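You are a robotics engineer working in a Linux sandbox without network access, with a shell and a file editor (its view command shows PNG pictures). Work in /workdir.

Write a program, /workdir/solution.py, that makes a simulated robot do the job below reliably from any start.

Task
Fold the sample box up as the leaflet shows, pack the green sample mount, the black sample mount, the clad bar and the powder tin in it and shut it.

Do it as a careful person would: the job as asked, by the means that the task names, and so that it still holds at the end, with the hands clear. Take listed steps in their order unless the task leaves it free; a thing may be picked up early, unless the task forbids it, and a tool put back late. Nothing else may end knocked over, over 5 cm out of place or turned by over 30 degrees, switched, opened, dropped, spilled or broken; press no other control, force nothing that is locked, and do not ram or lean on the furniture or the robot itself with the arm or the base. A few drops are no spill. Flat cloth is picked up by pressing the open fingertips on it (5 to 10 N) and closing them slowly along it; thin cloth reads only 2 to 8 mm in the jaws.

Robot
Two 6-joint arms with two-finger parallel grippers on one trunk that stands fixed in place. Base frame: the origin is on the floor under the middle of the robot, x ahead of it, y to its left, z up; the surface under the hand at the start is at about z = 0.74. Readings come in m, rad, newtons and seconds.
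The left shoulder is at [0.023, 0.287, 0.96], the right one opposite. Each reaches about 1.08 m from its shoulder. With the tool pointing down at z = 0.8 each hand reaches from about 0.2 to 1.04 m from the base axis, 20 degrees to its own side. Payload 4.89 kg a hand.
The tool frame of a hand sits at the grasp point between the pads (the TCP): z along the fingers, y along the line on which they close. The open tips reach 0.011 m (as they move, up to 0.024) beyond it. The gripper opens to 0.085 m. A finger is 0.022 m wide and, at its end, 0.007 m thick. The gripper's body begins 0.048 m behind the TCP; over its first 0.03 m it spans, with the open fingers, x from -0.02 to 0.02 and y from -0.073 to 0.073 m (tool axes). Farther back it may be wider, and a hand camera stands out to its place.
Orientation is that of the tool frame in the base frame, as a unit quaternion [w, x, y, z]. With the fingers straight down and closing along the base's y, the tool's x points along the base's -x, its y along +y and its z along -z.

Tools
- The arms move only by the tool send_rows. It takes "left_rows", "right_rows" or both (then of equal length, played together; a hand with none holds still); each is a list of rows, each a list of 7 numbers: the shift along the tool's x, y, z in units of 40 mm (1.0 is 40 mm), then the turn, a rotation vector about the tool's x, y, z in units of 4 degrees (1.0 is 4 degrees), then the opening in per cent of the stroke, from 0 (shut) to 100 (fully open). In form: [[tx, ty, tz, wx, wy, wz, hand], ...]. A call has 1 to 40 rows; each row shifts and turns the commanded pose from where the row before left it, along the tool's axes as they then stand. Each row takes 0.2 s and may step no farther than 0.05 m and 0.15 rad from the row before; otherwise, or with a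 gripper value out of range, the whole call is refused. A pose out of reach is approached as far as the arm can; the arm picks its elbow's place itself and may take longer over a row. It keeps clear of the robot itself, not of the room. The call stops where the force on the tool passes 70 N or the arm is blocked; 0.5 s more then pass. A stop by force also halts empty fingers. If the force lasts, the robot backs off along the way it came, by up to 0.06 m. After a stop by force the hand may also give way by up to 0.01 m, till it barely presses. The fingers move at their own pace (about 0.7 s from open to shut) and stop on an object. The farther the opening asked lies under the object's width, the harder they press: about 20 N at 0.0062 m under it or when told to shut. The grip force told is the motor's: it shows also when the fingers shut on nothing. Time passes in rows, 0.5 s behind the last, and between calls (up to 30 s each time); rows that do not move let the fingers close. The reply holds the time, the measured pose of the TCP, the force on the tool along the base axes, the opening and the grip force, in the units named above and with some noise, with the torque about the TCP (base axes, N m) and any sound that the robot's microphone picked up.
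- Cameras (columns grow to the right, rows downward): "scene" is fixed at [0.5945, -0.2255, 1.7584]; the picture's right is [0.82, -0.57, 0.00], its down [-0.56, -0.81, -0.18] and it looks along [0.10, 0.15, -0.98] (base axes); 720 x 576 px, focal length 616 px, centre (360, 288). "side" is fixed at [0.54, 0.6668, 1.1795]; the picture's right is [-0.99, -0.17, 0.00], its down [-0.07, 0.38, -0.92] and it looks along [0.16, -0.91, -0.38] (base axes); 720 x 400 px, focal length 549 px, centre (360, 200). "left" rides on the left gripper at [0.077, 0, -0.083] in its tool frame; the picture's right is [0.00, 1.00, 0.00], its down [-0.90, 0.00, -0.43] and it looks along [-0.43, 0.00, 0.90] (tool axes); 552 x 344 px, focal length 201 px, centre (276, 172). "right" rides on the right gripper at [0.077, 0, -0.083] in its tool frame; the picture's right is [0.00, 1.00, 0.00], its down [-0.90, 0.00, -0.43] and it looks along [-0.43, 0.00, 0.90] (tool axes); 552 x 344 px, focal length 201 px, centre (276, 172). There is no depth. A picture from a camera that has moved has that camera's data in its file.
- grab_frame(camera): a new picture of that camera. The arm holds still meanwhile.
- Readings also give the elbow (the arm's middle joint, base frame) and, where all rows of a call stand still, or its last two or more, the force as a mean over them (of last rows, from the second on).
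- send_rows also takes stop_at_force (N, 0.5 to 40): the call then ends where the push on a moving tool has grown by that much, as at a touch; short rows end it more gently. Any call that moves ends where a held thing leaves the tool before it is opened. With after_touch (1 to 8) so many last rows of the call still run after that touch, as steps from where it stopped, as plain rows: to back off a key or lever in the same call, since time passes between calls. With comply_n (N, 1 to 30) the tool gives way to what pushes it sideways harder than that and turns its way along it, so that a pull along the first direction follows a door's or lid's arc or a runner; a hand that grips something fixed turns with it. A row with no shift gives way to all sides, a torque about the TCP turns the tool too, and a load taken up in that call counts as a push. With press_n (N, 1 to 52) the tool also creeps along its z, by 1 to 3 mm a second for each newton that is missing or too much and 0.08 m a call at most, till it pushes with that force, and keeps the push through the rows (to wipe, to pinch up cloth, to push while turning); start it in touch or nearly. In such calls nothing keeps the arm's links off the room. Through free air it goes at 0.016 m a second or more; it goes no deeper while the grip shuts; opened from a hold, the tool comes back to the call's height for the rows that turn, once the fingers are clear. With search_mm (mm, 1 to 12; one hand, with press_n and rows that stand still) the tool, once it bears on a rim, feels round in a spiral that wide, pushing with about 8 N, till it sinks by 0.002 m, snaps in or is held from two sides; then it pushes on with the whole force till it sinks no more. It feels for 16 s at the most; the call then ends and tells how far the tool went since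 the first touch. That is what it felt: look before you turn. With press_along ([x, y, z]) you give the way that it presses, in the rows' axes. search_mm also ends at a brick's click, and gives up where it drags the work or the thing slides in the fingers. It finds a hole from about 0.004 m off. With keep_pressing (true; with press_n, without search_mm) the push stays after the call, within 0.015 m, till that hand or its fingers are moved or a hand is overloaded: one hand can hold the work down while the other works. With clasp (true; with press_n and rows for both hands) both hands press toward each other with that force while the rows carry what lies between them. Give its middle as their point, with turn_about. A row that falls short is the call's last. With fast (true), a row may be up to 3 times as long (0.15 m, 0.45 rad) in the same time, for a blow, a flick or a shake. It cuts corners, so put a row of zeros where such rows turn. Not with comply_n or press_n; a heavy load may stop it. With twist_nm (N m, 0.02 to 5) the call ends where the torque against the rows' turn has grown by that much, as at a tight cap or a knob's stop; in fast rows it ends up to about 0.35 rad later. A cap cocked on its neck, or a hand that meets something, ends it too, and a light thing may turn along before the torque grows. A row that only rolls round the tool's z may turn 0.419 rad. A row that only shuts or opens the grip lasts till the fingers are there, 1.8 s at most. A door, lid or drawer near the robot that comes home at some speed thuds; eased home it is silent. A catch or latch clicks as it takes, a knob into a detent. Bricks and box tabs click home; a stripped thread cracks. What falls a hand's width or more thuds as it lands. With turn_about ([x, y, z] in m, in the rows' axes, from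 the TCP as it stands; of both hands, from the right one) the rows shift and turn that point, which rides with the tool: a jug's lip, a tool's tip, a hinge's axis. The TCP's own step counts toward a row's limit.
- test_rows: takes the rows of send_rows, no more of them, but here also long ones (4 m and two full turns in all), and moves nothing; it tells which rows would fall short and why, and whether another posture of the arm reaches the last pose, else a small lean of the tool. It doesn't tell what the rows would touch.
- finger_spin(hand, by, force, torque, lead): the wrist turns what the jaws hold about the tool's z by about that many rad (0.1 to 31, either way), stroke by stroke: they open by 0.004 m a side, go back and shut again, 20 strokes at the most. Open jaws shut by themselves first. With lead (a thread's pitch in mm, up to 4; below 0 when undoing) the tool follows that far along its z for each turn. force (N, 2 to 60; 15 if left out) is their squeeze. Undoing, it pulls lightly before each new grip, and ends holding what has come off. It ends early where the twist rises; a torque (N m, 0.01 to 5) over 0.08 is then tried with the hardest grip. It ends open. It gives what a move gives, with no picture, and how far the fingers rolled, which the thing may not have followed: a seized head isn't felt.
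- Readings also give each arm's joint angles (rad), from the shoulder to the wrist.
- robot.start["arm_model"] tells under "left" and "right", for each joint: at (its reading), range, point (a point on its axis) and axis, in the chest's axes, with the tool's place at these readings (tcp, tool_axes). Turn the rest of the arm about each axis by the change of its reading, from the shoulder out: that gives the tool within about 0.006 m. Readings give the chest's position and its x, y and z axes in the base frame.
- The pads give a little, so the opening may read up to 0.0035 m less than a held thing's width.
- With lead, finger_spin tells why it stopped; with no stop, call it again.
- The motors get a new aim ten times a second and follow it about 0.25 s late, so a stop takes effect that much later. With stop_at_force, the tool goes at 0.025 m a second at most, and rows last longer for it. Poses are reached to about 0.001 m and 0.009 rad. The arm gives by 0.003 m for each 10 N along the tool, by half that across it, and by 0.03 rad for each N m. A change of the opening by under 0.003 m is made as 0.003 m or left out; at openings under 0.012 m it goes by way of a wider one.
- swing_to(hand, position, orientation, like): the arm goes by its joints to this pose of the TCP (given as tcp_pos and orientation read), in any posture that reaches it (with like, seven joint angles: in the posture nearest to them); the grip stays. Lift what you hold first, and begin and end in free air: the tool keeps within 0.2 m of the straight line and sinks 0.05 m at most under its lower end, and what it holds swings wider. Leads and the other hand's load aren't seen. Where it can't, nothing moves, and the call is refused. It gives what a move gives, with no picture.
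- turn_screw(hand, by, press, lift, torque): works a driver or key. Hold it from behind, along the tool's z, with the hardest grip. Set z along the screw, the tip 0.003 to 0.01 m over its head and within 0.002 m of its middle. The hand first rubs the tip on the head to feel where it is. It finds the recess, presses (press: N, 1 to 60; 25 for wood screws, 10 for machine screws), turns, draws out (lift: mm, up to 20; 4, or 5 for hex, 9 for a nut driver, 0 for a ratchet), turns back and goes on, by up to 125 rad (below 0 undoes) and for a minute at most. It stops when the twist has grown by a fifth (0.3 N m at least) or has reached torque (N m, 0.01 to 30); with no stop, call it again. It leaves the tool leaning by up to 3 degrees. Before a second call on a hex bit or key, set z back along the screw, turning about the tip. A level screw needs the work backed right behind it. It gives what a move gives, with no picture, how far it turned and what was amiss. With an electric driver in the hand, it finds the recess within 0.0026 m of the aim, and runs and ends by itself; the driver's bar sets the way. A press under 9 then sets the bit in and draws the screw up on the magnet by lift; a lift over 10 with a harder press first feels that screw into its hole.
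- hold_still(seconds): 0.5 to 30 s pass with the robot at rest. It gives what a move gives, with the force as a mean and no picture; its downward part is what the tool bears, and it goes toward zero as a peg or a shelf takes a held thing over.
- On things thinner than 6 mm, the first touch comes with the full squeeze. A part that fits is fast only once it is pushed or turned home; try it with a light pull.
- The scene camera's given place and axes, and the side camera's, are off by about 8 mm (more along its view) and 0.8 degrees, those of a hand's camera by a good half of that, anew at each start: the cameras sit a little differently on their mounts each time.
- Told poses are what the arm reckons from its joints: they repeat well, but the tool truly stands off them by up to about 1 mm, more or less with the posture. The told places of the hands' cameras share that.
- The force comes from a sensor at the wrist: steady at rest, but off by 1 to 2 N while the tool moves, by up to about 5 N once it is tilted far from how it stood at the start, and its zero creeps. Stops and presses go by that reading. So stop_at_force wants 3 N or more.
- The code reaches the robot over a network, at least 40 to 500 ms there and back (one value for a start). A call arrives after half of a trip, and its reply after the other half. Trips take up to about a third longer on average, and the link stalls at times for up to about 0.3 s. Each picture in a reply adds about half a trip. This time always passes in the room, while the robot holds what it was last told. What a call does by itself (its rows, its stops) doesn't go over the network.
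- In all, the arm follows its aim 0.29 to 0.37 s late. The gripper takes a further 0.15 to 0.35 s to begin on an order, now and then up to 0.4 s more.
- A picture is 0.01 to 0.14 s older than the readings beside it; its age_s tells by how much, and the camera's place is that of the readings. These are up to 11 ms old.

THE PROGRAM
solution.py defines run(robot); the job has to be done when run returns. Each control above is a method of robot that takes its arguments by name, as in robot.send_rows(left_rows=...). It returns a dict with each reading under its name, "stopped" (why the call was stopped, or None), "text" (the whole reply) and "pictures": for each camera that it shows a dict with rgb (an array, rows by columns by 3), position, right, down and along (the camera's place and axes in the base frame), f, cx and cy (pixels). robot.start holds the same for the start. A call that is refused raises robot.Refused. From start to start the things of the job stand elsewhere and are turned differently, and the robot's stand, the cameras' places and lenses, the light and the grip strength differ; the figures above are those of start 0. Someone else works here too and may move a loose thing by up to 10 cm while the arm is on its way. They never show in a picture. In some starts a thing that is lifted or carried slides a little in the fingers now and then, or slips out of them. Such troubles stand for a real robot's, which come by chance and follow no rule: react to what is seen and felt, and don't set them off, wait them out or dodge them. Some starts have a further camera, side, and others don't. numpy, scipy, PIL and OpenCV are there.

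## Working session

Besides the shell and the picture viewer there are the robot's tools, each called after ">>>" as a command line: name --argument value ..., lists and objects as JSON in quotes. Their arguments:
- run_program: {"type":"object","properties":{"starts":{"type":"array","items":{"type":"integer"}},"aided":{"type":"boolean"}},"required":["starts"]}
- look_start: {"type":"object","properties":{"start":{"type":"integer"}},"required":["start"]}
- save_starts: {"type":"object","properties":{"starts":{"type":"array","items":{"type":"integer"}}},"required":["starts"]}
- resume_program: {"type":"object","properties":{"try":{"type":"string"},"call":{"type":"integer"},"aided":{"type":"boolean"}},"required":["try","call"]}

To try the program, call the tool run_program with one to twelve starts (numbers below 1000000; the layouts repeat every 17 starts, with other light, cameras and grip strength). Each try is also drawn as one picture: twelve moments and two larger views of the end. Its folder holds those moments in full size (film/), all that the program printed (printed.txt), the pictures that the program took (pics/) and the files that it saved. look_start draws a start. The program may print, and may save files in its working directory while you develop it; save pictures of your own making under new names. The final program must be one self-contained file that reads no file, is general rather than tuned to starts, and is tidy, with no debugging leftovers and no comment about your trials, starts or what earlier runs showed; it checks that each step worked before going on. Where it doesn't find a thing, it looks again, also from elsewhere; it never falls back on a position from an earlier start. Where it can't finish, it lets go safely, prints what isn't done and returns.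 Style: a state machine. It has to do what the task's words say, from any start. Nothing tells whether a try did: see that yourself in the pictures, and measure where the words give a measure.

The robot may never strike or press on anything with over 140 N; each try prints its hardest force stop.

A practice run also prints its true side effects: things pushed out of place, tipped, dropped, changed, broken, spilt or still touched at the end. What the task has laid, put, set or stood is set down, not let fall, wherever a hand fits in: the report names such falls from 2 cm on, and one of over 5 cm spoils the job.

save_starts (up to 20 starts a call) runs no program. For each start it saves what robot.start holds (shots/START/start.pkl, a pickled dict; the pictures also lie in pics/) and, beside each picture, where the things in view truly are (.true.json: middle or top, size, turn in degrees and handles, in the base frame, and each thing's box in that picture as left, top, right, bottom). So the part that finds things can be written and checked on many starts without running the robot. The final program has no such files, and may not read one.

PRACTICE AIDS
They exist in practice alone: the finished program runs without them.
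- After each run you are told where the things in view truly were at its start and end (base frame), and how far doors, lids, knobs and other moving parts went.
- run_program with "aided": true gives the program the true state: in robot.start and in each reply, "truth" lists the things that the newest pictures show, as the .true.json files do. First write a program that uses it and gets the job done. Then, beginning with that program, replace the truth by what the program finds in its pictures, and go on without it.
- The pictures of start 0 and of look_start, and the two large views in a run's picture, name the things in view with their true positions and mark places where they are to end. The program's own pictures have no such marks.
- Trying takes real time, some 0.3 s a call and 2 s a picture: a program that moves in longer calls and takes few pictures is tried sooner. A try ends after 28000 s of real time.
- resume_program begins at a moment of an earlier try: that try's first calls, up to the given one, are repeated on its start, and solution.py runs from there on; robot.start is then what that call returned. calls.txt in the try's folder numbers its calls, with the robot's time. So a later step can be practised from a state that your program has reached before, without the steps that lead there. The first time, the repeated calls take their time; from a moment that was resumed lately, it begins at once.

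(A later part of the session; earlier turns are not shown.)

```bash
cd /workdir && cat dev/lib.py
```

```text
import numpy as np, cv2, json, pickle
from scipy.spatial.transform import Rotation as Rot
np.set_printoptions(precision=4,suppress=True,linewidth=160)
MM=1e-3
def q2R(q): return Rot.from_quat([q[1],q[2],q[3],q[0]]).as_matrix()
def R2q(R):
    x,y,z,w=Rot.from_matrix(R).as_quat(); return [float(w),float(x),float(y),float(z)]
def unit(v): v=np.asarray(v,float); return v/np.linalg.norm(v)
def frame(z,y):
    z=unit(z); y=np.asarray(y,float); y=unit(y-z*(y@z)); return np.stack([np.cross(y,z),y,z],1)
def rot(axis,deg): return Rot.from_rotvec(unit(axis)*np.radians(deg)).as_matrix()
X,Y,Z=np.eye(3)
def tipz(g):
    half=0.0427*g/100
    y=half-0.0057
    return 0.011+np.sqrt(0.0575**2-y*y)-0.044
def down(cam_deg,lean_to=0,lean=0):
    """tool down, camera side toward heading cam_deg; body leaning toward heading lean_to"""
    a=np.radians(cam_deg); x=np.array([np.cos(a),np.sin(a),0]); R=np.stack([x,np.cross(-Z,x),-Z],1)
    b=np.radians(lean_to); d=np.array([np.cos(b),np.sin(b),0])
    return rot(np.cross(Z,d),lean)@R
def corners(g):
    h=0.0427*g/100; t=tipz(g)
    return np.array([[x,s*y,t] for x in(-.011,.011) for s in(-1,1) for y in(h,h+.007)])
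def support(R,g,d,soft=1e-5):
    c=corners(g); v=(c@R.T)@unit(d); return c[v>v.max()-0.0007].mean(0)
class Bot:
    def __init__(s,robot):
        s.r=robot; s.last=robot.start; s.g={};s.p={};s.R={}; s.n=0
        for h in('left','right'):
            s.sync(h); s.g[h]=float(np.clip(s.last[h+'_opening']/0.0853*100,0,100))
            if s.g[h]<2: s.g[h]=0
        s.o=np.zeros(3); s.B=np.eye(3); s.th={}
    def meas(s,h): return np.array(s.last[h+'_tcp_pos']),q2R(s.last[h+'_orientation'])
    def sync(s,h): s.p[h],s.R[h]=s.meas(h)
    def force(s,h): return s.B.T@np.array(s.last[h+'_contact_force'])
    def setbox(s,x,y,yaw):
        s.o=np.array([x,y,0.74]); s.B=rot(Z,yaw)
    def W(s,pt,R,g,off=None):
        """box-frame point (mm) of tool point off -> world pose"""
        if off is None: off=np.array([0,0,tipz(g)])
        Rw=s.B@R
        return (s.o+s.B@(np.array(pt,float)*MM)-Rw@off,Rw,g)
    def loc(s,h,off=None,cmd=False):
        p,R=(s.p[h],s.R[h]) if cmd else s.meas(h)
        if off is None: off=np.array([0,0,tipz(s.g[h])])
        return s.B.T@(p+R@off-s.o)/MM
    def dense(s,h,way,step,ang):
        out=[]; p0,R0,g0=s.p[h],s.R[h],s.g[h]
        for w in way:
            if not isinstance(w,tuple): step=w*MM; continue
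            p,R,g=w
            rv=Rot.from_matrix(R0.T@R).as_rotvec()
            n=int(max(1,np.ceil(np.linalg.norm(p-p0)/step-1e-6),np.ceil(np.linalg.norm(rv)/ang)))
            for i in range(1,n+1): out.append((p0+(p-p0)*i/n,R0@Rot.from_rotvec(rv*i/n).as_matrix(),g0+(g-g0)*i/n))
            p0,R0,g0=p,R,g
        return out
    def go(s,step=0.04,ang=0.14,tag='',left=None,right=None,**k):
        D={h:s.dense(h,w,step,ang) for h,w in(('left',left),('right',right)) if w}
        n=max(map(len,D.values()))
        for d in D.values(): d+= [d[-1]]*(n-len(d))
        for a in range(0,n,40):
            args={}
            for h,d in D.items():
                rows=[]
                for p,R,g in d[a:a+40]:
                    rows.append([*map(float,s.R[h].T@(p-s.p[h])/0.04),*map(float,np.degrees(Rot.from_matrix(s.R[h].T@R).as_rotvec())/4),float(np.clip(g,0,100))])
                    s.p[h],s.R[h],s.g[h]=p,R,g
                args[h+'_rows']=rows
            s.last=s.r.send_rows(**args,**k); s.n+=1
            extra=[l for l in s.last['text'].split('\n') if not l.startswith(('left_','right_','chest','clock','left joints','right joints'))]
            msg=f'#{s.n} {tag}'
            for h in('left','right'):
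                p,R=s.meas(h); e=s.B.T@(p-s.p[h])/MM; ea=np.degrees(Rot.from_matrix(R.T@s.R[h]).magnitude())
                if h in D: msg+=f' | {h[0]} tip {np.round(s.loc(h),1)} e {np.round(e,1)} {ea:.1f} F {np.round(s.force(h),1)} o {s.last[h+"_opening"]*1000:.1f}/{s.last[h+"_gripper_force"]:.0f}'
                elif np.abs(s.force(h)).max()>3: msg+=f' | {h[0]} F {np.round(s.force(h)).astype(int)}'
                if h in D and (s.last['stopped'] or np.linalg.norm(e)>12): s.sync(h)
            print(msg,*[x[:60] for x in extra],s.tr())
            if s.last['stopped']: break
        return s.last
    def tr(s):
        T=s.last.get('truth') or []
        out=[]
        for t in T:
            if 'now' in t and abs(t['now'])>0.5: out.append(''.join(w[0] for w in t['name'].split()[2:])+':%d'%round(t['now']))
            if t['name']=='sample box': out.append(str(np.round(s.B.T@(np.array(t['centre'])-s.o)/MM))+' %d %d'%(t['yaw'],t['tilt']))
        out=set(out); new=sorted(out-getattr(s,'seen',set())); s.seen=out
        return 'T '+' '.join(new)
    def press(s,h,n=15,d=(0,0,-1),rows=6,shift=(0,0,0)):
        a=s.R[h].T@(s.B@unit(d)); sh=[float(v) for v in s.R[h].T@(s.B@np.array(shift,float))/40]
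        s.last=s.r.send_rows(**{h+'_rows':[sh+[0,0,0,s.g[h]]]+[[0,0,0,0,0,0,s.g[h]]]*(rows-1)},press_n=n,keep_pressing=True,press_along=[float(v) for v in a]); s.n+=1
        s.sync(h)
        print(f'#{s.n} press',np.round(s.loc(h),1),np.round(s.force(h),1),[l for l in s.last['text'].split('\n') if not l.startswith(('left_','right_','chest','clock','left joints','right joints'))])
    def wait(s,t):
        s.last=s.r.hold_still(seconds=t); s.n+=1; print(f'#{s.n} wait',t,s.last['clock'],s.force('left'),s.force('right'),s.tr())
    def truebox(s):
        for t in s.last['truth']:
            if t['name']=='sample box': return t
    def snap(s,*cams):
        for c in cams:
            r=s.r.grab_frame(camera=c); s.n+=1
            for t in r.get('truth',[]) or []: s.th[t['name']]=t
        if r.get('truth'):
            s.last=dict(s.last,truth=r['truth']); print('#%d snap'%s.n,cams,s.tr())
        return r
    def touch(s,h,d,dist,f=4,step=0.003):
        d=s.B@unit(d)
        return s.go(step=step,tag='touch',stop_at_force=f,**{h:[(s.p[h]+d*dist*MM,s.R[h],s.g[h])]})
    def rel(s,h,d,step=0.04,g=None,tag='rel',**k):
        return s.go(step=step,tag=tag,**{h:[(s.p[h]+s.B@np.array(d,float)*MM,s.R[h],s.g[h] if g is None else g)]},**k)

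OTHER={'left':'right','right':'left'}
LEAD=np.array([-0.011,0,tipz(0)])
def hold(b,h,x,y,cam,lean=12,n=45,to=None,z=70,fix=True):
    R=down(cam,cam if to is None else to,lean)
    b.go(**{h:[b.W([x,y,z],R,0),b.W([x,y,9],R,0)]})
    b.press(h,n)
    f=b.force(h)
    if fix: b.press(h,n,shift=(f[0]/2.5,f[1]/2.5,0))
def release(b,h,up=60):
    b.rel(h,[0,0,up+15]); b.sync(h)
class Flap:
    def __init__(s,b,H,u,R=None,off=LEAD,g=0):
        s.b=b; s.H=np.array([H[0],H[1],0.]); s.u=np.array([u[0],u[1],0.]); s.off=off; s.g=g
        s.R=down(np.degrees(np.arctan2(u[1],u[0]))) if R is None else R
    def P(s,d,z,g=None): return s.b.W(s.H+s.u*d+Z*z,s.R,s.g if g is None else g,s.off)
    def A(s,th,r,t=-1.5):
        a=np.radians(th); return s.P(r*np.cos(a)-t*np.sin(a),1.5+r*np.sin(a)+t*np.cos(a))
def pry(b,h,F,L,top,n=15,z0=0.0,still=6):
    b.go(tag='at',**{h:[F.P(L+5,60),F.P(L+5,6),3,F.P(L+5,z0),F.P(L+1,z0)]})
    al=[float(v) for v in b.R[h].T@(b.B@-F.u)]
    k=int(np.ceil(np.radians(top)*L/2.5))
    b.go(tag='pry',press_n=n,press_along=al,**{h:[F.P(L+1,z0)]*still+[F.A(th,L+1,z0-1.5) for th in np.linspace(0,top,k+1)[1:]]})
    b.sync(h)
def overfold(b,h,F,L,top=152,t=7):
    r=L-8.5; a=np.radians(top)
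    zt=1.5+L*np.sin(a)-1.5*np.cos(a)
    b.go(tag='out',**{h:[10,F.P(L+6,0.75*L)]})
    b.go(tag='up',**{h:[10,F.P(L+6,5),6,F.P(L-5,7),F.A(35,r),F.A(55,r),F.A(75,r),F.A(95,r)]})
    b.go(tag='over',**{h:[5,F.A(110,r),F.A(125,r+2),F.A(138,r+5),3,F.P(-L-2,zt+1),F.P(-L-2,zt-2)]})
    b.wait(t/2)
    dz=zt-b.loc(h)[2]
    b.rel(h,[0,0,dz*1.3])
    b.wait(t/2)
    b.go(tag='rest',**{h:[10,F.A(135,L-3),F.A(115,L-4),F.A(95,L-5),F.A(75,L-4),F.P(18,L+18)]})
def side(b,h,s,top=152):
    F=Flap(b,(0,s*91.5),(0,s))
    pry(b,h,F,39.5,42)
    overfold(b,h,F,39.5,top)
def ear(b,h,sx,sy,top=160,z=20,r=33,t=5):
    R=down(90*sy)
    def E(th,gap=0):
        a=np.radians(th)
        e=np.array([sx*np.cos(a),-sy*np.sin(a),0]); n=np.array([-sx*np.sin(a),-sy*np.cos(a),0])
        pt=np.array([sx*73,sy*91.5,z])+e*r-n*(1.5+gap+7*abs(n[0])+11*abs(n[1]))
        return pt
    up=np.array([0,0,40])
    b.go(tag='ear',**{h:[b.W(E(-35,12)+up,R,0),20,b.W(E(-35,12),R,0),10]+[b.W(E(th),R,0) for th in np.linspace(-30,top,14)]})
    b.wait(t)
    b.go(tag='ear',**{h:[15,b.W(E(130),R,0),b.W(E(100),R,0),b.W(E(70),R,0),b.W(E(70)+up,R,0)]})
def rebox(b):
    b.snap('scene')
    T=b.last['truth']; t=b.truebox()
    b.setbox(t['centre'][0],t['centre'][1],13.3 if abs(t['yaw']+77)<0.6 else t['yaw']+90)

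def nudge(b,h,s,top=97):
    F=Flap(b,(0,s*91.5),(0,s))
    b.go(tag='nudge',**{h:[F.P(16,60),15,F.P(16,30),4,F.A(top,30)]})
    b.go(tag='nudge',**{h:[10,F.P(16,30),F.P(16,60)]})
def edge(b,h,F,L,z0=0.2):
    b.go(tag='at',**{h:[F.P(L+5,60),F.P(L+5,6),3,F.P(L+5,z0)]})
    b.touch(h,-F.u,10,4)
    d=(b.loc(h,F.off)-F.H)@F.u
    F.H=F.H+F.u*(d-L); print('edge',d-L)
def straddle(b,A,Bp,y=0,cam=-90):
    """inner tip corners: A outside, Bp inside, (x,z) in mm"""
    A=np.array(A,float); Bp=np.array(Bp,float); d=Bp-A
    g=np.linalg.norm(d)/85.3*100; lean=np.degrees(np.arctan2(d[1],d[0])); m=(A+Bp)/2
    return b.W([m[0],y,m[1]],down(cam,180,lean),g)
def fold(b,h,F,L,top=152,pre=7,t=7):
    edge(b,h,F,L)
    r=L-pre
    b.go(tag='pre',**{h:[3,F.P(r,0.2)]})
    b.go(tag='p1',**{h:[3]+[F.A(th,r,-1.3) for th in (8,16,24,32,40)]})
    b.go(tag='out',**{h:[10,F.P(L+4,0.6*L),F.P(L+4,5),4,F.P(L+3,0.3)]})
    b.go(tag='p2',**{h:[3,F.P(r+2,0.3)]+[F.A(th,r,-1.3) for th in (10,20,30,45,60,75,90)]})
    a=np.radians(top); zt=1.5+L*np.sin(a)-1.5*np.cos(a)
    b.go(tag='over',**{h:[5,F.A(110,r),F.A(125,r+1),F.A(138,r+3),3,F.P(-L-1,zt+1),F.P(-L-1,zt-2)]})
    b.wait(t/2)
    dz=zt-b.loc(h)[2]
    b.rel(h,[0,0,dz*1.3])
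    b.wait(t/2)
    b.go(tag='rest',**{h:[8,F.P(-L+6,L+8),20,F.P(-L+6,L+28)]})
FRONT=np.array([0.011,0,tipz(0)])
def lidpt(b,bw,l,d,lean,y=-35,ov=0):
    a=np.radians(bw); t=np.radians(bw+l); n=np.radians(lean)
    x=76.5+39*np.cos(a)+d*np.cos(t)+1.5*np.sin(t)-ov*np.sin(n); z=1.5+39*np.sin(a)+d*np.sin(t)-1.5*np.cos(t)-ov*np.cos(n)
    return b.W([x,y,z],down(180,0,lean),0,FRONT)
def show(b,*names):
    for t in b.last['truth']:
        if any(t['name'].endswith(n) for n in names): print('   ',t['name'][11:],np.round(b.B.T@(np.array(t['centre'])-b.o)/MM),t.get('now'),np.round(b.B.T@(np.array(t.get('pivot',b.o))-b.o)/MM))
def fold2(b,h,F,L,top,pre=7,t=7):
    edge(b,h,F,L)
    r=L-pre
    b.go(tag='p1',**{h:[3,F.P(r,0.2)]+[F.A(th,r,-1.3) for th in (8,16,24,32,40)]})
    b.go(tag='p2',**{h:[10,F.P(L+4,0.6*L),F.P(L+4,5),4,F.P(L+3,0.3),3,F.P(r+2,0.3)]+[F.A(th,r,-1.3) for th in (10,20,30,45,60,75,90)]+[F.A(th,r) for th in np.linspace(90,top,4)[1:]]})
    b.wait(t)
    b.go(tag='rest',**{h:[8,F.A(95,r),F.P(L,r),20,F.P(L,L+28)]})
def ang(b,n):
    return [t['now'] for t in b.last['truth'] if t['name'].endswith(n)]
def vgrip(b,bw,l,s,tilt,yA,al=30,w=44,ov=0):
    a=np.radians(bw); t=np.radians(bw+l)
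    R=rot(Y,tilt)@down(180,-90,al); g=w/85.3*100
    n=np.array([np.sin(t),0,-np.cos(t)])
    A=np.array([76.5+39*np.cos(a)+s*np.cos(t),yA,1.5+39*np.sin(a)+s*np.sin(t)])+1.5*n+R[:,2]*ov
    fx=0.011*np.clip((90-(bw+l-90)-tilt)/5,-1,1)
    return b.W(A,R,g,np.array([fx,np.sign(R[1,1])*w/2000,tipz(g)]))
def wingpush(b,l,y,s=100,h=22):
    t=np.radians(90+l)
    p=np.array([76.5+s*np.cos(t)-h*np.sin(t),y,40.5+s*np.sin(t)+h*np.cos(t)])
    return b.W(p,rot(Y,(90-l)*0.7)@down(90,90,25),0,LEAD)
def pack(b,h,xy,cam,w,dest,dcam=180):
    g=(w+22)/0.853; gc=(w-8)/0.853
    def P(z,g): 
        return (np.array([xy[0],xy[1],0.74+z*MM+tipz(w/0.853)]),down(cam),g)
    b.go(**{h:[P(120,g),P(40,g),10,P(4,g)]+[P(4,g)]*4}); f0=b.force(h)
    b.go(**{h:[P(4,gc)]*5+[15,P(80,gc)]+[P(80,gc)]*6}); print('weight',b.force(h)-f0)
    off=np.array([0,0,tipz(w/0.853)])
    b.go(**{h:[b.W([*dest,80],down(dcam),gc,off),10,b.W([*dest,7.5],down(dcam),gc,off)]+[b.W([*dest,7.5],down(dcam),(w+9)/0.853,off)]*4+[b.W([*dest,100],down(dcam),(w+9)/0.853,off)]})
def clamp(b,bw,l,y,s=114,h=18):
    a=np.radians(bw); t=np.radians(bw+l); out={}
    x=76.5+39*np.cos(a)+s*np.cos(t)-h*np.sin(t); z=1.5+39*np.sin(a)+s*np.sin(t)+h*np.cos(t)
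    return {k:[b.W([x,sg*y,z],down(90*sg,90*sg,25),0,np.array([-0.011,0.007*sg,tipz(0)]))] for k,sg in(('left',1),('right',-1))}
```

```bash
cd /workdir && cat dev/v.py dev/t2.py dev/mont.py dev/t4.py; ls runs; ls shots shots/0 shots/0/pics
```

```text
import sys,glob,json,os,pickle,time
import numpy as np,cv2
np.set_printoptions(precision=2,suppress=True,linewidth=170)
for f in sorted(glob.glob('/workdir/src/*.py')): exec(compile(open(f).read(),f,'exec'))
def pic(path):
    c=json.load(open(path.replace('.png','.json'))); c['rgb']=cv2.imread(path)[:,:,::-1].copy(); return c
def view(path,err=None,blockers=()):
    v=View(path.split('_')[-1][:-4],pic(path),np.zeros(6) if err is None else err,blockers); v.path=path; return v
def truth(i):
    T={}
    for f in glob.glob(f'/workdir/shots/{i}/pics/*.true.json'):
        for t in json.load(open(f))['things']: T[t['name']]=t
    return T
def trueplace(i):
    t=truth(i)['sample box']; return Place(t['centre'][0]*1000,t['centre'][1]*1000,wrap(t['yaw']+90))
def draw(v,place,folds,k=2,reach=2.5):
    im=cv2.resize(v.rgb.astype(np.uint8)[:,:,::-1],None,fx=k,fy=k,interpolation=cv2.INTER_CUBIC)
    idx,face,px,n=rims_in_view(v,place,folds)
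    if len(idx):
        f,g=nearest_drops(v,v.white,px,n,reach,0.1)
        for p,q,ok in zip(px,f,g):
            cv2.circle(im,tuple(np.round(((p+0.5)*k-0.5)*8).astype(int)),8,(0,160,0) if ok and np.linalg.norm(p-q)<1 else (0,0,255),-1,cv2.LINE_AA,3)
    return im
def tile(ims,cols,out):
    h=max(i.shape[0] for i in ims); w=max(i.shape[1] for i in ims); W=np.zeros((h*((len(ims)+cols-1)//cols),w*cols,3),np.uint8)
    for j,i in enumerate(ims): W[(j//cols)*h:(j//cols)*h+i.shape[0],(j%cols)*w:(j%cols)*w+i.shape[1]]=i
    cv2.imwrite(out,W)
class FakeStart:
    def __init__(s,i): s.start=pickle.load(open(f'/workdir/shots/{i}/start.pkl','rb'))
def startview(i,cam):
    H=Hands(FakeStart(i)); return View(cam,H.reply['pictures'][cam],np.zeros(6),np.vstack([H.balls(h) for h in HANDS]))
exec(open('/workdir/dev/v.py').read())
ims=[]
for i in range(17):
    v=startview(i,'scene'); t=time.time(); p=search_box(v,FLAT); t1=time.time()-t; T=truth(i); tp=trueplace(i)
    f=fit_box([v],p,FLAT); tb=find_table(v,f.place); t=time.time(); I=find_items(v,tb,f.place,FLAT); d=np.array(f.place[:2])-tp[:2]
    print(i,(np.array(f.place)-tp).round(1),round(f.match,2),np.array(tb)-[d[0],d[1],d[1]],round(t1,1),round(time.time()-t,1),[(int(np.linalg.norm(np.array(I[n][0][:2])-d-from_base(T[n]['centre'])[:2])) if n in T else -1,round(float(I[n][1]),2)) for n in I],round(float((I['clad bar'][0].yaw-T['clad bar']['yaw']+90)%180-90)))
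    if i in (1,9,12):
        for c in ('scene','left'):
            w=startview(i,c); im=w.rgb.copy(); im[...,0]+=90*w.covered; ims.append(np.clip(im,0,255).astype(np.uint8)[:,:,::-1])
            C=w.colours; ims.append((np.stack([C['blue']+C['grey']*.6,C['green']+C['grey']*.6+C['yellow'],C['wood']*.4+C['grey']*.6+C['yellow']],-1).clip(0,1)*255).astype(np.uint8))
tile([cv2.resize(i,None,fx=0.68,fy=0.68) for i in ims],4,'pics/m.png')
import sys
from PIL import Image, ImageDraw
# mont.py out cols scale files...
out=sys.argv[1]; cols=int(sys.argv[2]); sc=float(sys.argv[3]); fs=sys.argv[4:]
ims=[Image.open(f).convert('RGB') for f in fs]
ims=[i.resize((int(i.width*sc),int(i.height*sc)),Image.LANCZOS) for i in ims]
w=max(i.width for i in ims);h=max(i.height for i in ims)
W=Image.new('RGB',(w*cols,h*((len(ims)+cols-1)//cols)))
for j,i in enumerate(ims):
    ImageDraw.Draw(i).text((3,3),fs[j].split('/')[-1],fill=(255,255,0))
    W.paste(i,((j%cols)*w,(j//cols)*h))
W.save(out)
exec(open('/workdir/dev/v.py').read())
import collections
D=collections.defaultdict(list)
for i in range(17):
    T=truth(i); p=trueplace(i)
    ax=[np.array(t['axis']) for n,t in T.items() if 'axis' in t and 'sample box' in n]
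    yaw=p.yaw+np.mean([(bearing(a)-p.yaw+45)%90-45 for a in ax]+[0]*2); p=Place(p.x,p.y,yaw)
    for n,t in T.items():
        if 'pivot' in t and 'sample box' in n:
            f=lambda q:(lambda v:[v[0],abs(v[1])])(p.from_table(np.array(q)*1000))
            D[n[11:].replace('left ','').replace('right ','')].append(f(t['pivot'])+f(t['centre'])+f(t.get('handles',[t['centre']])[0]))
for k,v in D.items(): print(k,len(v),np.mean(v,0))
from scipy.optimize import least_squares
Es=[]
key=lambda i:(str(RIM_PANEL[i]).replace('left ','').replace('right ',''),round(float(RIM_OUT[i][0]),2)+0,round(float(RIM_OUT[i][1]*np.sign(RIM_POINT[i][1])),2)+0)
K=sorted({key(i) for i in range(len(RIM_POINT))}); KI=np.array([K.index(key(i)) for i in range(len(RIM_POINT))])
for s in (13,4,2,9):
    fs=sorted(glob.glob(f'runs/036_start{s}/pics/*.png')); V=[view(f) for f in fs[5:10]]
    p,err,m=calibrate(V,trueplace(s)); Es+=[(find_edges(v,p,FLAT,2.5),p,err[v.camera]) for v in V]
def res(x):
    o=x[:len(K)]; k1=x[len(K)]; out=[]
    for j,(e,p,er) in enumerate(Es):
        v=e.view; d=x[len(K)+2+6*j:][:6]; v.correct(er+d)
        P=RIM_POINT[e.index]+RIM_OUT[e.index]*o[KI[e.index],None]+[0,0,1.5]; u=v.pixels(p.to_table(P))-v.centre
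        u=u*(1+k1/100*((u/v.focal)**2).sum(1,keepdims=True))+v.centre
        out+=[np.einsum('ni,ni->n',e.normal,e.pixel-u)-x[len(K)+1],d*0.05]
    return np.r_[np.concatenate(out),o*0.1,20*o[K.index(('side',0,1))],20*(o[K.index(('floor',1,0))]-o[K.index(('floor',-1,0))]+0.5)]
r=least_squares(res,np.zeros(len(K)+2+6*len(Es)),loss='soft_l1',f_scale=0.3,max_nfev=12)
for k,o in zip(K,r.x):
    if abs(o)>1e-3: print(k,round(o,2))
print(r.x[len(K):len(K)+2],r.cost)
002_start8
003_start8
004_start8
005_start8
006_start8
007_start8
008_start8
009_start8
010_start8
011_start8
012_start8
013_start8
014_start8
015_start8
016_start8
017_start8
018_start8
019_start8
020_start8
021_start8
022_start8
023_start8
024_start8
025_start8
026_start8
027_start8
028_start8
029_start8
030_start8
031_start8
032_start8
033_start8
034_start8
035_start8
036_start13
036_start2
036_start4
036_start9
shots:
0
1
10
11
12
13
14
15
16
2
3
4
5
6
7
8
9

shots/0:
pics
start.pkl

shots/0/pics:
000_left.json
000_left.png
000_left.true.json
000_right.json
000_right.png
000_right.true.json
000_scene.json
000_scene.png
000_scene.true.json
000_side.json
000_side.png
000_side.true.json
```

```bash
cd /workdir && for r in runs/*_start8; do echo "=== $r"; sed -n '/^def run/,$p' $r/solution.py | head -70; done | tail -330
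```

```text
=== runs/019_start8
def run(robot):
    b=Bot(robot); b.setbox(0.547,-0.146,14)
    S=lambda A,B:straddle(b,A,B)
    b.go(tag='to',right=[S((-125,80),(-70,112)),15,S((-112,28),(-57,60))])
    for A,B in [((-95,28),(-40,60)),((-79,28),(-26,60)),((-79,28),(-40,54)),((-79,28),(-40,42)),((-79,27),(-43,28)),((-79,20),(-48,20)),((-79,15),(-54,15)),((-78,12),(-60,12)),((-78,11),(-66,11)),((-74,11),(-72,11))]:
        b.go(tag='st',right=[4,S(A,B),S(A,B)])
    b.wait(2)
    b.snap('left')
    b.go(tag='open',right=[S((-88,11),(-58,11))]*3+[15,S((-88,70),(-58,70))])
    b.snap('left','right','scene')
=== runs/020_start8
def run(robot):
    b=Bot(robot); b.setbox(0.547,-0.146,14)
    b.g['right']=2.3
    b.wait(0.5)
    b.rel('right',[0,0,0.01])
    for i in range(9):
        b.rel('right',[0,0,1.5]); 
    b.wait(2)
    print(b.last['text'])
    b.snap('left')
    b.rel('right',[0,0,0.01],g=40)
    b.rel('right',[0,0,60])
    b.snap('left','right')
=== runs/021_start8
def run(robot):
    b=Bot(robot); b.setbox(0.547,-0.1465,14)
    R=down(-90)
    b.go(right=[b.W([-71,0,70],R,0)]*3+[b.W([-71,0,48],R,0)])
    for z in (44,43,42,41,40,38,36,34,32):
        b.go(right=[b.W([-71,0,z],R,0)])
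    b.wait(5)
    b.go(right=[b.W([-71,0,80],R,0)])
    b.wait(3)
    b.snap('left','right')
=== runs/022_start8
def run(robot):
    b=Bot(robot); b.setbox(0.547,-0.1465,14)
    S=lambda A,B:straddle(b,A,B)
    b.go(tag='to',right=[S((-88,70),(-58,70))]*3+[15,S((-88,13),(-58,13))])
    b.snap('right')
    b.go(tag='sq',right=[S((-74,13),(-72,13))]*6)
    for i in range(7):
        b.rel('right',[0,0,-1.5]); 
    b.wait(3)
    print(b.last['text'][-300:])
    b.snap('right')
    b.rel('right',[0,0,0.01],g=40)
    b.rel('right',[0,0,70])
    b.snap('right')
=== runs/023_start8
def run(robot):
    b=Bot(robot); b.setbox(0.547,-0.1465,14)
    release(b,'left',70)
    b.go(left=[b.W([150,40,80],down(90,135,15),0)],right=[b.W([60,-110,90],down(-90),0),b.W([195,-135,80],down(-90),0)])
    hold(b,'left',150,40,90,15,n=50,to=135)
    b.snap('scene','right')
    fold(b,'right',Flap(b,(195,-87),(0,-1)),31,156)
    F=Flap(b,(256,-40),(1,0),R=down(-90),off=np.array([0,-0.007,tipz(0)]))
    F.off=np.array([0,0.007*np.sign((F.R.T@-X)[1]),tipz(0)])
    b.go(right=[F.P(36,70)])
    b.snap('scene','right')
    fold(b,'right',F,30.5,158)
    release(b,'left',70)
    b.go(left=[b.W([195,135,80],down(90),0)],right=[b.W([150,-35,80],down(-90),0)])
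    b.snap('scene'); t=b.truebox(); b.setbox(t['centre'][0],t['centre'][1],t['yaw']+90)
    hold(b,'right',150,-35,-90,12,n=50)
    fold(b,'left',Flap(b,(195,87),(0,1)),31,156)
    b.snap('scene','left')
=== runs/024_start8
def run(robot):
    b=Bot(robot); b.setbox(0.546,-0.145,14.4)
    release(b,'right',70)
    F=Flap(b,(195,-87),(0,-1))
    b.go(right=[F.P(16,60),15,F.P(16,22),4,F.A(110,24),10,F.P(16,22),F.P(16,70)])
    F=Flap(b,(256,-40),(1,0),R=down(180),off=np.array([0.011,0,tipz(0)]))
    b.go(left=[b.W([150,40,80],down(90,135,15),0)],right=[F.P(36,70)])
    hold(b,'left',150,40,90,15,n=50,to=135)
    fold(b,'right',F,30.5,158)
    release(b,'left',70)
    b.go(left=[b.W([-30,35,90],down(135,150,20),0)])
    b.snap('scene'); t=b.truebox(); b.setbox(t['centre'][0],t['centre'][1],t['yaw']+90)
    hold(b,'left',-30,35,135,20,n=45,to=150)
    F=Flap(b,(76.5,-35),(1,0),R=down(180),off=np.array([0.011,0,tipz(0)]))
    edge(b,'right',F,181)
    Q=lambda th,r,ov:F.P(r*np.cos(np.radians(th)),r*np.sin(np.radians(th))-ov)
    b.go(tag='pre',right=[3,Q(0,177,-0.2)])
    for th,r,ov in [(5,177,0),(10,177,0),(20,177,0),(30,177,0),(40,177,1),(50,177,2),(60,177,5),(70,177,10),(80,177,15),(90,177,20),(98,177,25)]:
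        b.go(tag='arc%d'%th,right=[6,Q(th,r,ov)])
    b.wait(5)
    b.snap('scene')
    b.go(right=[15,Q(80,177,20),Q(60,185,15),Q(48,200,10)])
    b.snap('scene','side')
=== runs/025_start8
def run(robot):
    b=Bot(robot); b.setbox(0.539,-0.139,16)
    b.snap('scene'); print(b.truebox())
    b.go(right=[b.W([265,-35,130],down(180,0,5),0,FRONT),b.W([260,-35,45],down(180,0,5),0,FRONT)])
    for bw,l,d,lean,ov in [(4,23,141,5,20),(12,28,141,8,20),(17,38,141,14,20),(20,50,141,20,20),(21,58,120,25,0),(30,52,90,27,0),(40,46,60,28,0),(50,42,40,25,0),(65,38,25,20,0),(80,35,15,12,0),(92,33,8,8,0)]:
        b.go(tag=str((bw,l,d)),right=[8,lidpt(b,bw,l,d,lean,ov=ov)])
    b.snap('scene','side')
    b.wait(7)
    b.go(right=[10,lidpt(b,70,30,10,15),lidpt(b,45,30,10,25),lidpt(b,40,25,10,28),20,lidpt(b,40,25,150,28)])
    b.snap('scene','side')
=== runs/026_start8
def run(robot):
    b=Bot(robot); b.setbox(0.538,-0.139,15.7)
    b.snap('scene'); print(b.truebox())
    G=np.array([0,0,tipz(0)-0.010])
    def P(th,g,up=0,r=180-76.5):
        a=np.radians(th); n=20.5+up
        return b.W([76.5+r*np.cos(a)-n*np.sin(a),-90,1.5+r*np.sin(a)+n*np.cos(a)],down(180,0,30-th*80/94),g,G)
    b.go(right=[b.W([272,-35,110],down(180),0),P(0,35,70)])
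    b.go(right=[P(0,35,30),10,P(0,35)])
    b.go(right=[P(0,0)]*5)
    for th in (10,20,40,60,75,88,94):
        t0=th-10
        b.go(tag=str(th),right=[8,P(th,0,r=104.5)])
    b.snap('scene','side')
    b.wait(7)
    b.go(right=[8]+[P(t,0) for t in (85,75,65,56)])
    b.go(right=[P(56,35)]*4+[P(56,35,60)])
    b.snap('scene','side')
=== runs/027_start8
def run(robot):
    b=Bot(robot); b.setbox(0.538,-0.140,15)
    release(b,'left',90)
    b.snap('scene'); print(b.truebox())
    R=down(180,180,20); BACK=np.array([-0.011,0,tipz(0)])
    b.go(left=[b.W([-71,45,100],R,0,BACK),b.W([-71,45,52],R,0,BACK)],right=[b.W([70,-89,200],down(180),0),b.W([250,-35,200],down(180),0),lidpt(b,40,0,141,10,ov=25)])
    b.press('left',15)
    b.snap('scene')
    for bw,l,d,lean,ov in [(50,0,141,10,25),(65,0,141,10,25),(80,0,141,10,25),(90,5,116,10,0),(90,20,100,5,0),(90,40,100,0,0),(90,55,100,0,0),(90,65,100,0,0),(90,72,100,0,0),(90,78,100,0,0),(90,84,100,0,0),(90,90,100,0,0),(90,92,100,0,0)]:
        b.go(tag=str((bw,l,d)),right=[8,lidpt(b,bw,l,d,lean,ov=ov)])
    b.snap('scene','side')
    b.wait(7)
    b.rel('right',[0,0,80],step=0.008)
    b.snap('scene','side')
    release(b,'left',60)
    b.wait(5)
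    b.snap('scene','side')
=== runs/028_start8
def run(robot):
    b=Bot(robot); b.setbox(0.537,-0.139,14)
    b.snap('scene'); print(b.truebox()); show(b,'flap','lid','inner wall','top','back wall')
    for bw,l,d,lean,ov in [(83,75,100,0,0),(83,82,100,0,0),(83,87,100,0,0),(83,91,100,0,0),(86,91,100,0,0),(90,89,100,0,0),(91,91,100,0,0)]:
        b.go(tag=str((bw,l,d)),right=[8,lidpt(b,bw,l,d,lean,ov=ov)]); show(b,'flap','lid')
        if b.force('right')[2]>15: break
    b.snap('scene','side')
    b.wait(7)
    b.rel('right',[0,0,10],step=0.004)
    b.rel('right',[0,0,80],step=0.008)
    b.snap('scene','side')
    release(b,'left',60)
    b.wait(5)
    b.snap('scene','side')
=== runs/029_start8
def run(robot):
    b=Bot(robot); b.setbox(0.537,-0.139,14)
    R=down(180,180,20); BACK=np.array([-0.011,0,tipz(0)])
    b.snap('scene')
    b.rel('left',[0,0,8],step=0.004); b.sync('left')
    b.go(left=[3,b.W([-74,45,56],R,0,BACK),b.W([-62,45,54],R,0,BACK)]); show(b,'flap','lid'); print(b.loc('left',BACK))
    b.go(right=[3,lidpt(b,90,80,100,0)]); show(b,'flap','lid')
    b.go(left=[5,b.W([-85,45,60],R,0,BACK)]); show(b,'flap','lid')
    for l in (84,87,90,91.5):
        b.go(tag=str(l),right=[3,lidpt(b,90,l,100,0)]); show(b,'flap','lid')
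        if b.force('right')[2]>15: break
    b.snap('scene','side')
    b.wait(7)
    b.rel('right',[0,0,10],step=0.004)
    b.rel('right',[0,0,80],step=0.008)
    b.snap('scene','side')
    b.wait(5)
    b.snap('scene','side')
=== runs/030_start8
def run(robot):
    b=Bot(robot); b.setbox(0.547,-0.1465,14)
    release(b,'left',70)
    b.go(left=[b.W([150,40,80],down(90,135,15),0)],right=[b.W([60,-110,90],down(-90),0),b.W([195,-135,80],down(-90),0)])
    hold(b,'left',150,40,90,15,n=50,to=135)
    F=Flap(b,(195,-87),(0,-1))
    fold2(b,'right',F,31,115)
    F.R=down(-90,-90,35)
    b.go(right=[F.P(36,60),F.P(36,20)])
    for th in (45,65,70,75,80,85,90,95,100,105,100,95,90,85,80,75,70,65,60,45):
        b.go(tag=str(th),right=[5]+[F.A(th,24)]*6); print('    ',ang(b,'right lid wing'))
    b.go(right=[F.P(36,20),F.P(36,70)])
    F=Flap(b,(256,-40),(1,0),R=down(180),off=FRONT)
    b.go(right=[F.P(36,70)])
    fold(b,'right',F,30.5,172)
    release(b,'left',70)
    b.go(left=[b.W([195,135,80],down(90),0)],right=[b.W([150,-35,80],down(-90),0)])
    b.snap('scene'); t=b.truebox(); b.setbox(t['centre'][0],t['centre'][1],t['yaw']+90)
    hold(b,'right',150,-35,-90,12,n=50)
    fold2(b,'left',Flap(b,(195,87),(0,1)),31,115)
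    release(b,'right',70)
    b.go(left=[b.W([-30,35,90],down(135,150,20),0)])
    b.snap('scene'); t=b.truebox(); b.setbox(t['centre'][0],t['centre'][1],t['yaw']+90); print(t)
    hold(b,'left',-30,35,135,20,n=30,to=150)
    G=np.array([0,0,tipz(0)-0.010])
    def P(th,g,up=0,r=180-76.5,y=-88):
        a=np.radians(th); n=20.5+up
        return b.W([76.5+r*np.cos(a)-n*np.sin(a),y,1.5+r*np.sin(a)+n*np.cos(a)],down(180,0,30-th*80/94),g,G)
    b.go(right=[P(0,45,70,y=-94),P(0,45,30,y=-94),10,P(0,45,y=-94),P(0,0)]+[P(0,0)]*4)
    b.go(right=[8]+[P(th,0,r=104) for th in (10,20,40,60,75,88,93)])
    b.wait(7)
    b.go(right=[8]+[P(t,0) for t in (85,75,65,50)])
    b.go(right=[P(50,45,y=-94)]*4+[P(50,45,60,y=-94)])
    b.snap('scene','side')
=== runs/031_start8
def run(robot):
    b=Bot(robot); b.setbox(0.543,-0.1435,12.3)
    release(b,'left',90)
    b.snap('scene'); print(b.truebox())
    R=down(180,180,20); BACK=np.array([-0.011,0,tipz(0)])
    b.go(left=[b.W([-71,45,100],R,0,BACK),b.W([-71,45,52],R,0,BACK)],right=[b.W([70,-89,210],down(180),50),b.W([250,-80,210],down(180,-90,30),50),vgrip(b,38,0,141,10,-67,ov=22)])
    b.press('left',12)
    for bw,l,d,tilt,ov in [(50,0,141,12,22),(65,0,141,15,22),(80,0,130,25,0),(90,5,110,35,0),(90,20,100,45,0),(90,40,100,48,0)]:
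        b.go(tag=str((bw,l,d)),right=[8,vgrip(b,bw,l,d,tilt,-67,ov=ov)])
    b.rel('left',[-10,10,25]); b.sync('left')
    p=wingpush(b,40,115)
    b.go(left=[b.W([-80,135,110],down(120,120,20),0),p])
    b.snap('scene','side'); show(b,'lid','flap','wing')
    b.go(left=[4,wingpush(b,40,105),wingpush(b,40,85)],right=[4,vgrip(b,90,40,100,48,-67),vgrip(b,90,40,100,48,-57),vgrip(b,90,40,100,48,-47)])
    b.snap('scene','side'); show(b,'lid','flap','wing')
    for l in (48,56,65):
        b.go(step=0.005,left=[wingpush(b,l,85)],right=[vgrip(b,90,l,100,90-l,-47)]); show(b,'lid','wing')
    b.go(step=0.005,left=[wingpush(b,65,110)],right=[vgrip(b,90,65,100,25,-47,al=0,w=44)]); show(b,'lid','wing')
    b.go(left=[b.W([-20,130,150],down(90,90,20),0)],right=[vgrip(b,90,65,100,25,-47,al=0,w=0)])
    for l in (72,77,82,87,90,92):
        b.go(tag=str(l),right=[4,vgrip(b,90,l,100,max(0,90-l),-47,al=0,w=0)]); show(b,'flap')
        if b.force('right')[2]>15: break
    b.snap('scene','side')
    b.wait(7)
    b.rel('right',[0,0,10],step=0.004)
    b.rel('right',[0,0,130],step=0.02)
    b.snap('scene','side')
    b.wait(20)
    b.snap('scene','side')
=== runs/032_start8
def run(robot):
    b=Bot(robot); b.setbox(0.543,-0.1435,12.3)
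    release(b,'left',90)
    b.go(right=[b.W([0,-260,160],down(180),50)])
    pack(b,'left',(0.594,0.137),180,40,(-22,34))
    pack(b,'left',(0.541,0.054),180,40,(35,34))
    b.go(left=[b.W([0,260,160],down(180),50)])
    pack(b,'right',(0.534,-0.432),-110,28,(35,-34),-90)
    pack(b,'right',(0.74,-0.37),180,47,(-22,-34))
    b.go(right=[b.W([0,-260,160],down(180),50)])
    b.snap('scene','side')
=== runs/033_start8
def run(robot):
    b=Bot(robot); b.setbox(0.543,-0.143,12.3)
    b.go(left=[b.W([-7,200,140],down(90,90,20),0),wingpush(b,40,135)],right=[b.W([250,-200,160],down(180,-90,30),50),b.W([250,-80,130],down(180,-90,30),50),vgrip(b,38,0,141,10,-67,ov=22)])
    for bw,l,d,tilt,ov in [(50,0,141,12,22),(65,0,141,15,22),(80,0,130,25,0),(90,5,110,35,0),(90,20,100,45,0),(90,40,100,48,0)]:
        b.go(tag=str((bw,l,d)),right=[8,vgrip(b,bw,l,d,tilt,-67,ov=ov)])
    b.snap('scene','side'); show(b,'lid','flap','wing')
    b.go(left=[4,wingpush(b,40,105)])
    b.go(step=0.004,left=[wingpush(b,40,85)],right=[vgrip(b,90,40,100,48,-47)])
    b.snap('scene','side'); show(b,'lid','flap','wing')
    for l in (48,56,65):
        b.go(step=0.005,left=[wingpush(b,l,85)],right=[vgrip(b,90,l,100,90-l,-47)]); show(b,'lid','wing')
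    b.go(step=0.005,left=[wingpush(b,65,110)],right=[vgrip(b,90,65,100,25,-47,al=0,w=44)]); show(b,'lid','wing')
    b.go(left=[b.W([-20,130,150],down(90,90,20),0)],right=[vgrip(b,90,65,100,25,-47,al=0,w=0)])
    for l in (72,77,82,87,90,92):
        b.go(tag=str(l),right=[4,vgrip(b,90,l,100,max(0,90-l),-47,al=0,w=0)]); show(b,'flap')
        if b.force('right')[2]>15: break
    b.snap('scene','side')
    b.wait(7)
    b.rel('right',[0,0,10],step=0.004)
    b.rel('right',[0,0,130],step=0.02)
    b.snap('scene','side')
    b.wait(20)
    b.snap('scene','side')
=== runs/034_start8
def run(robot):
    b=Bot(robot); b.setbox(0.543,-0.143,12.3)
    b.go(**clamp(b,45,0,135))
    b.go(step=0.01,**clamp(b,45,0,110))
    b.go(step=0.004,**clamp(b,45,0,86)); show(b,'lid','wing')
    for bw,l in [(55,0),(65,1),(75,3),(85,5),(90,10),(91,20),(91,30),(91,40),(91,48),(91,56),(91,65),(91,72),(91,78)]:
        b.go(step=0.008,tag=str((bw,l)),**clamp(b,bw,l,86))
    show(b,'lid','wing','flap')
    b.snap('scene','side')
    b.wait(5)
    b.go(step=0.004,**clamp(b,91,78,110)); show(b,'lid','wing','flap')
    b.go(left=[b.W([-20,160,150],down(90,90,20),0)],right=[b.W([-20,-110,150],down(-90),0),b.W([-35,0,150],down(-90),0)])
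    b.snap('scene','side'); show(b,'lid','wing','flap')
    b.go(right=[b.W([-35,0,80],down(-90),0),4,b.W([-35,0,39],down(-90),0)]); show(b,'lid','wing','flap')
    b.wait(7)
    b.rel('right',[0,0,10],step=0.004)
    b.rel('right',[0,0,130],step=0.02)
    b.snap('scene','side')
    b.wait(20)
    b.snap('scene','side'); show(b,'lid','wing','flap')
=== runs/035_start8
def run(robot):
    b=Bot(robot); b.setbox(0.543,-0.143,12.3)
    R=down(180,180,20); BACK=np.array([-0.011,0,tipz(0)]); S=112
    b.go(left=[b.W([-71,45,130],R,0,BACK),b.W([-71,45,52],R,0,BACK)],right=[b.W([250,-200,160],down(180,-90,30),50),b.W([250,-80,130],down(180,-90,30),50),vgrip(b,38,0,141,10,-65,ov=22)])
    b.press('left',12)
    for bw,l,d,tilt,ov in [(50,0,141,12,22),(65,0,141,15,22),(80,0,130,25,0),(90,5,125,35,0),(90,20,120,45,0),(90,35,115,45,0),(90,47,S,43,0)]:
        b.go(tag=str((bw,l,d)),right=[8,vgrip(b,bw,l,d,tilt,-65,ov=ov)])
    b.wait(5)
    b.rel('left',[-10,10,25]); b.sync('left')
    b.go(left=[b.W([-80,135,110],down(120,120,20),0),wingpush(b,45,115,S)])
    b.snap('scene','side'); show(b,'lid','flap','wing')
    b.go(left=[4,wingpush(b,45,103,S)])
    b.go(step=0.004,left=[wingpush(b,45,83,S)],right=[vgrip(b,90,47,S,43,-45)])
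    b.snap('scene','side'); show(b,'lid','flap','wing')
    for l in (52,58,65,72):
        b.go(step=0.005,left=[wingpush(b,l-2,83,S)],right=[vgrip(b,90,l,S,90-l,-45)]); show(b,'lid','wing')
    for i in range(3):
        b.go(step=0.005,left=[wingpush(b,70,110,S)],right=[vgrip(b,90,72,S,18,-45,al=0,w=44)])
        if not b.last['stopped']: break
    show(b,'lid','wing')
    b.go(left=[b.W([-20,130,150],down(90,90,20),0)],right=[vgrip(b,90,72,S,18,-45,al=0,w=0)])
    for l in (77,82,87,90,92):
        b.go(tag=str(l),right=[4,vgrip(b,90,l,S,max(0,90-l),-45,al=0,w=0)]); show(b,'flap')
        if b.force('right')[2]>15: break
    b.snap('scene','side')
    b.wait(7)
    b.rel('right',[0,0,10],step=0.004)
    b.rel('right',[0,0,130],step=0.02)
    b.snap('scene','side')
    b.wait(20)
    b.snap('scene','side'); show(b,'lid','flap','wing')
```

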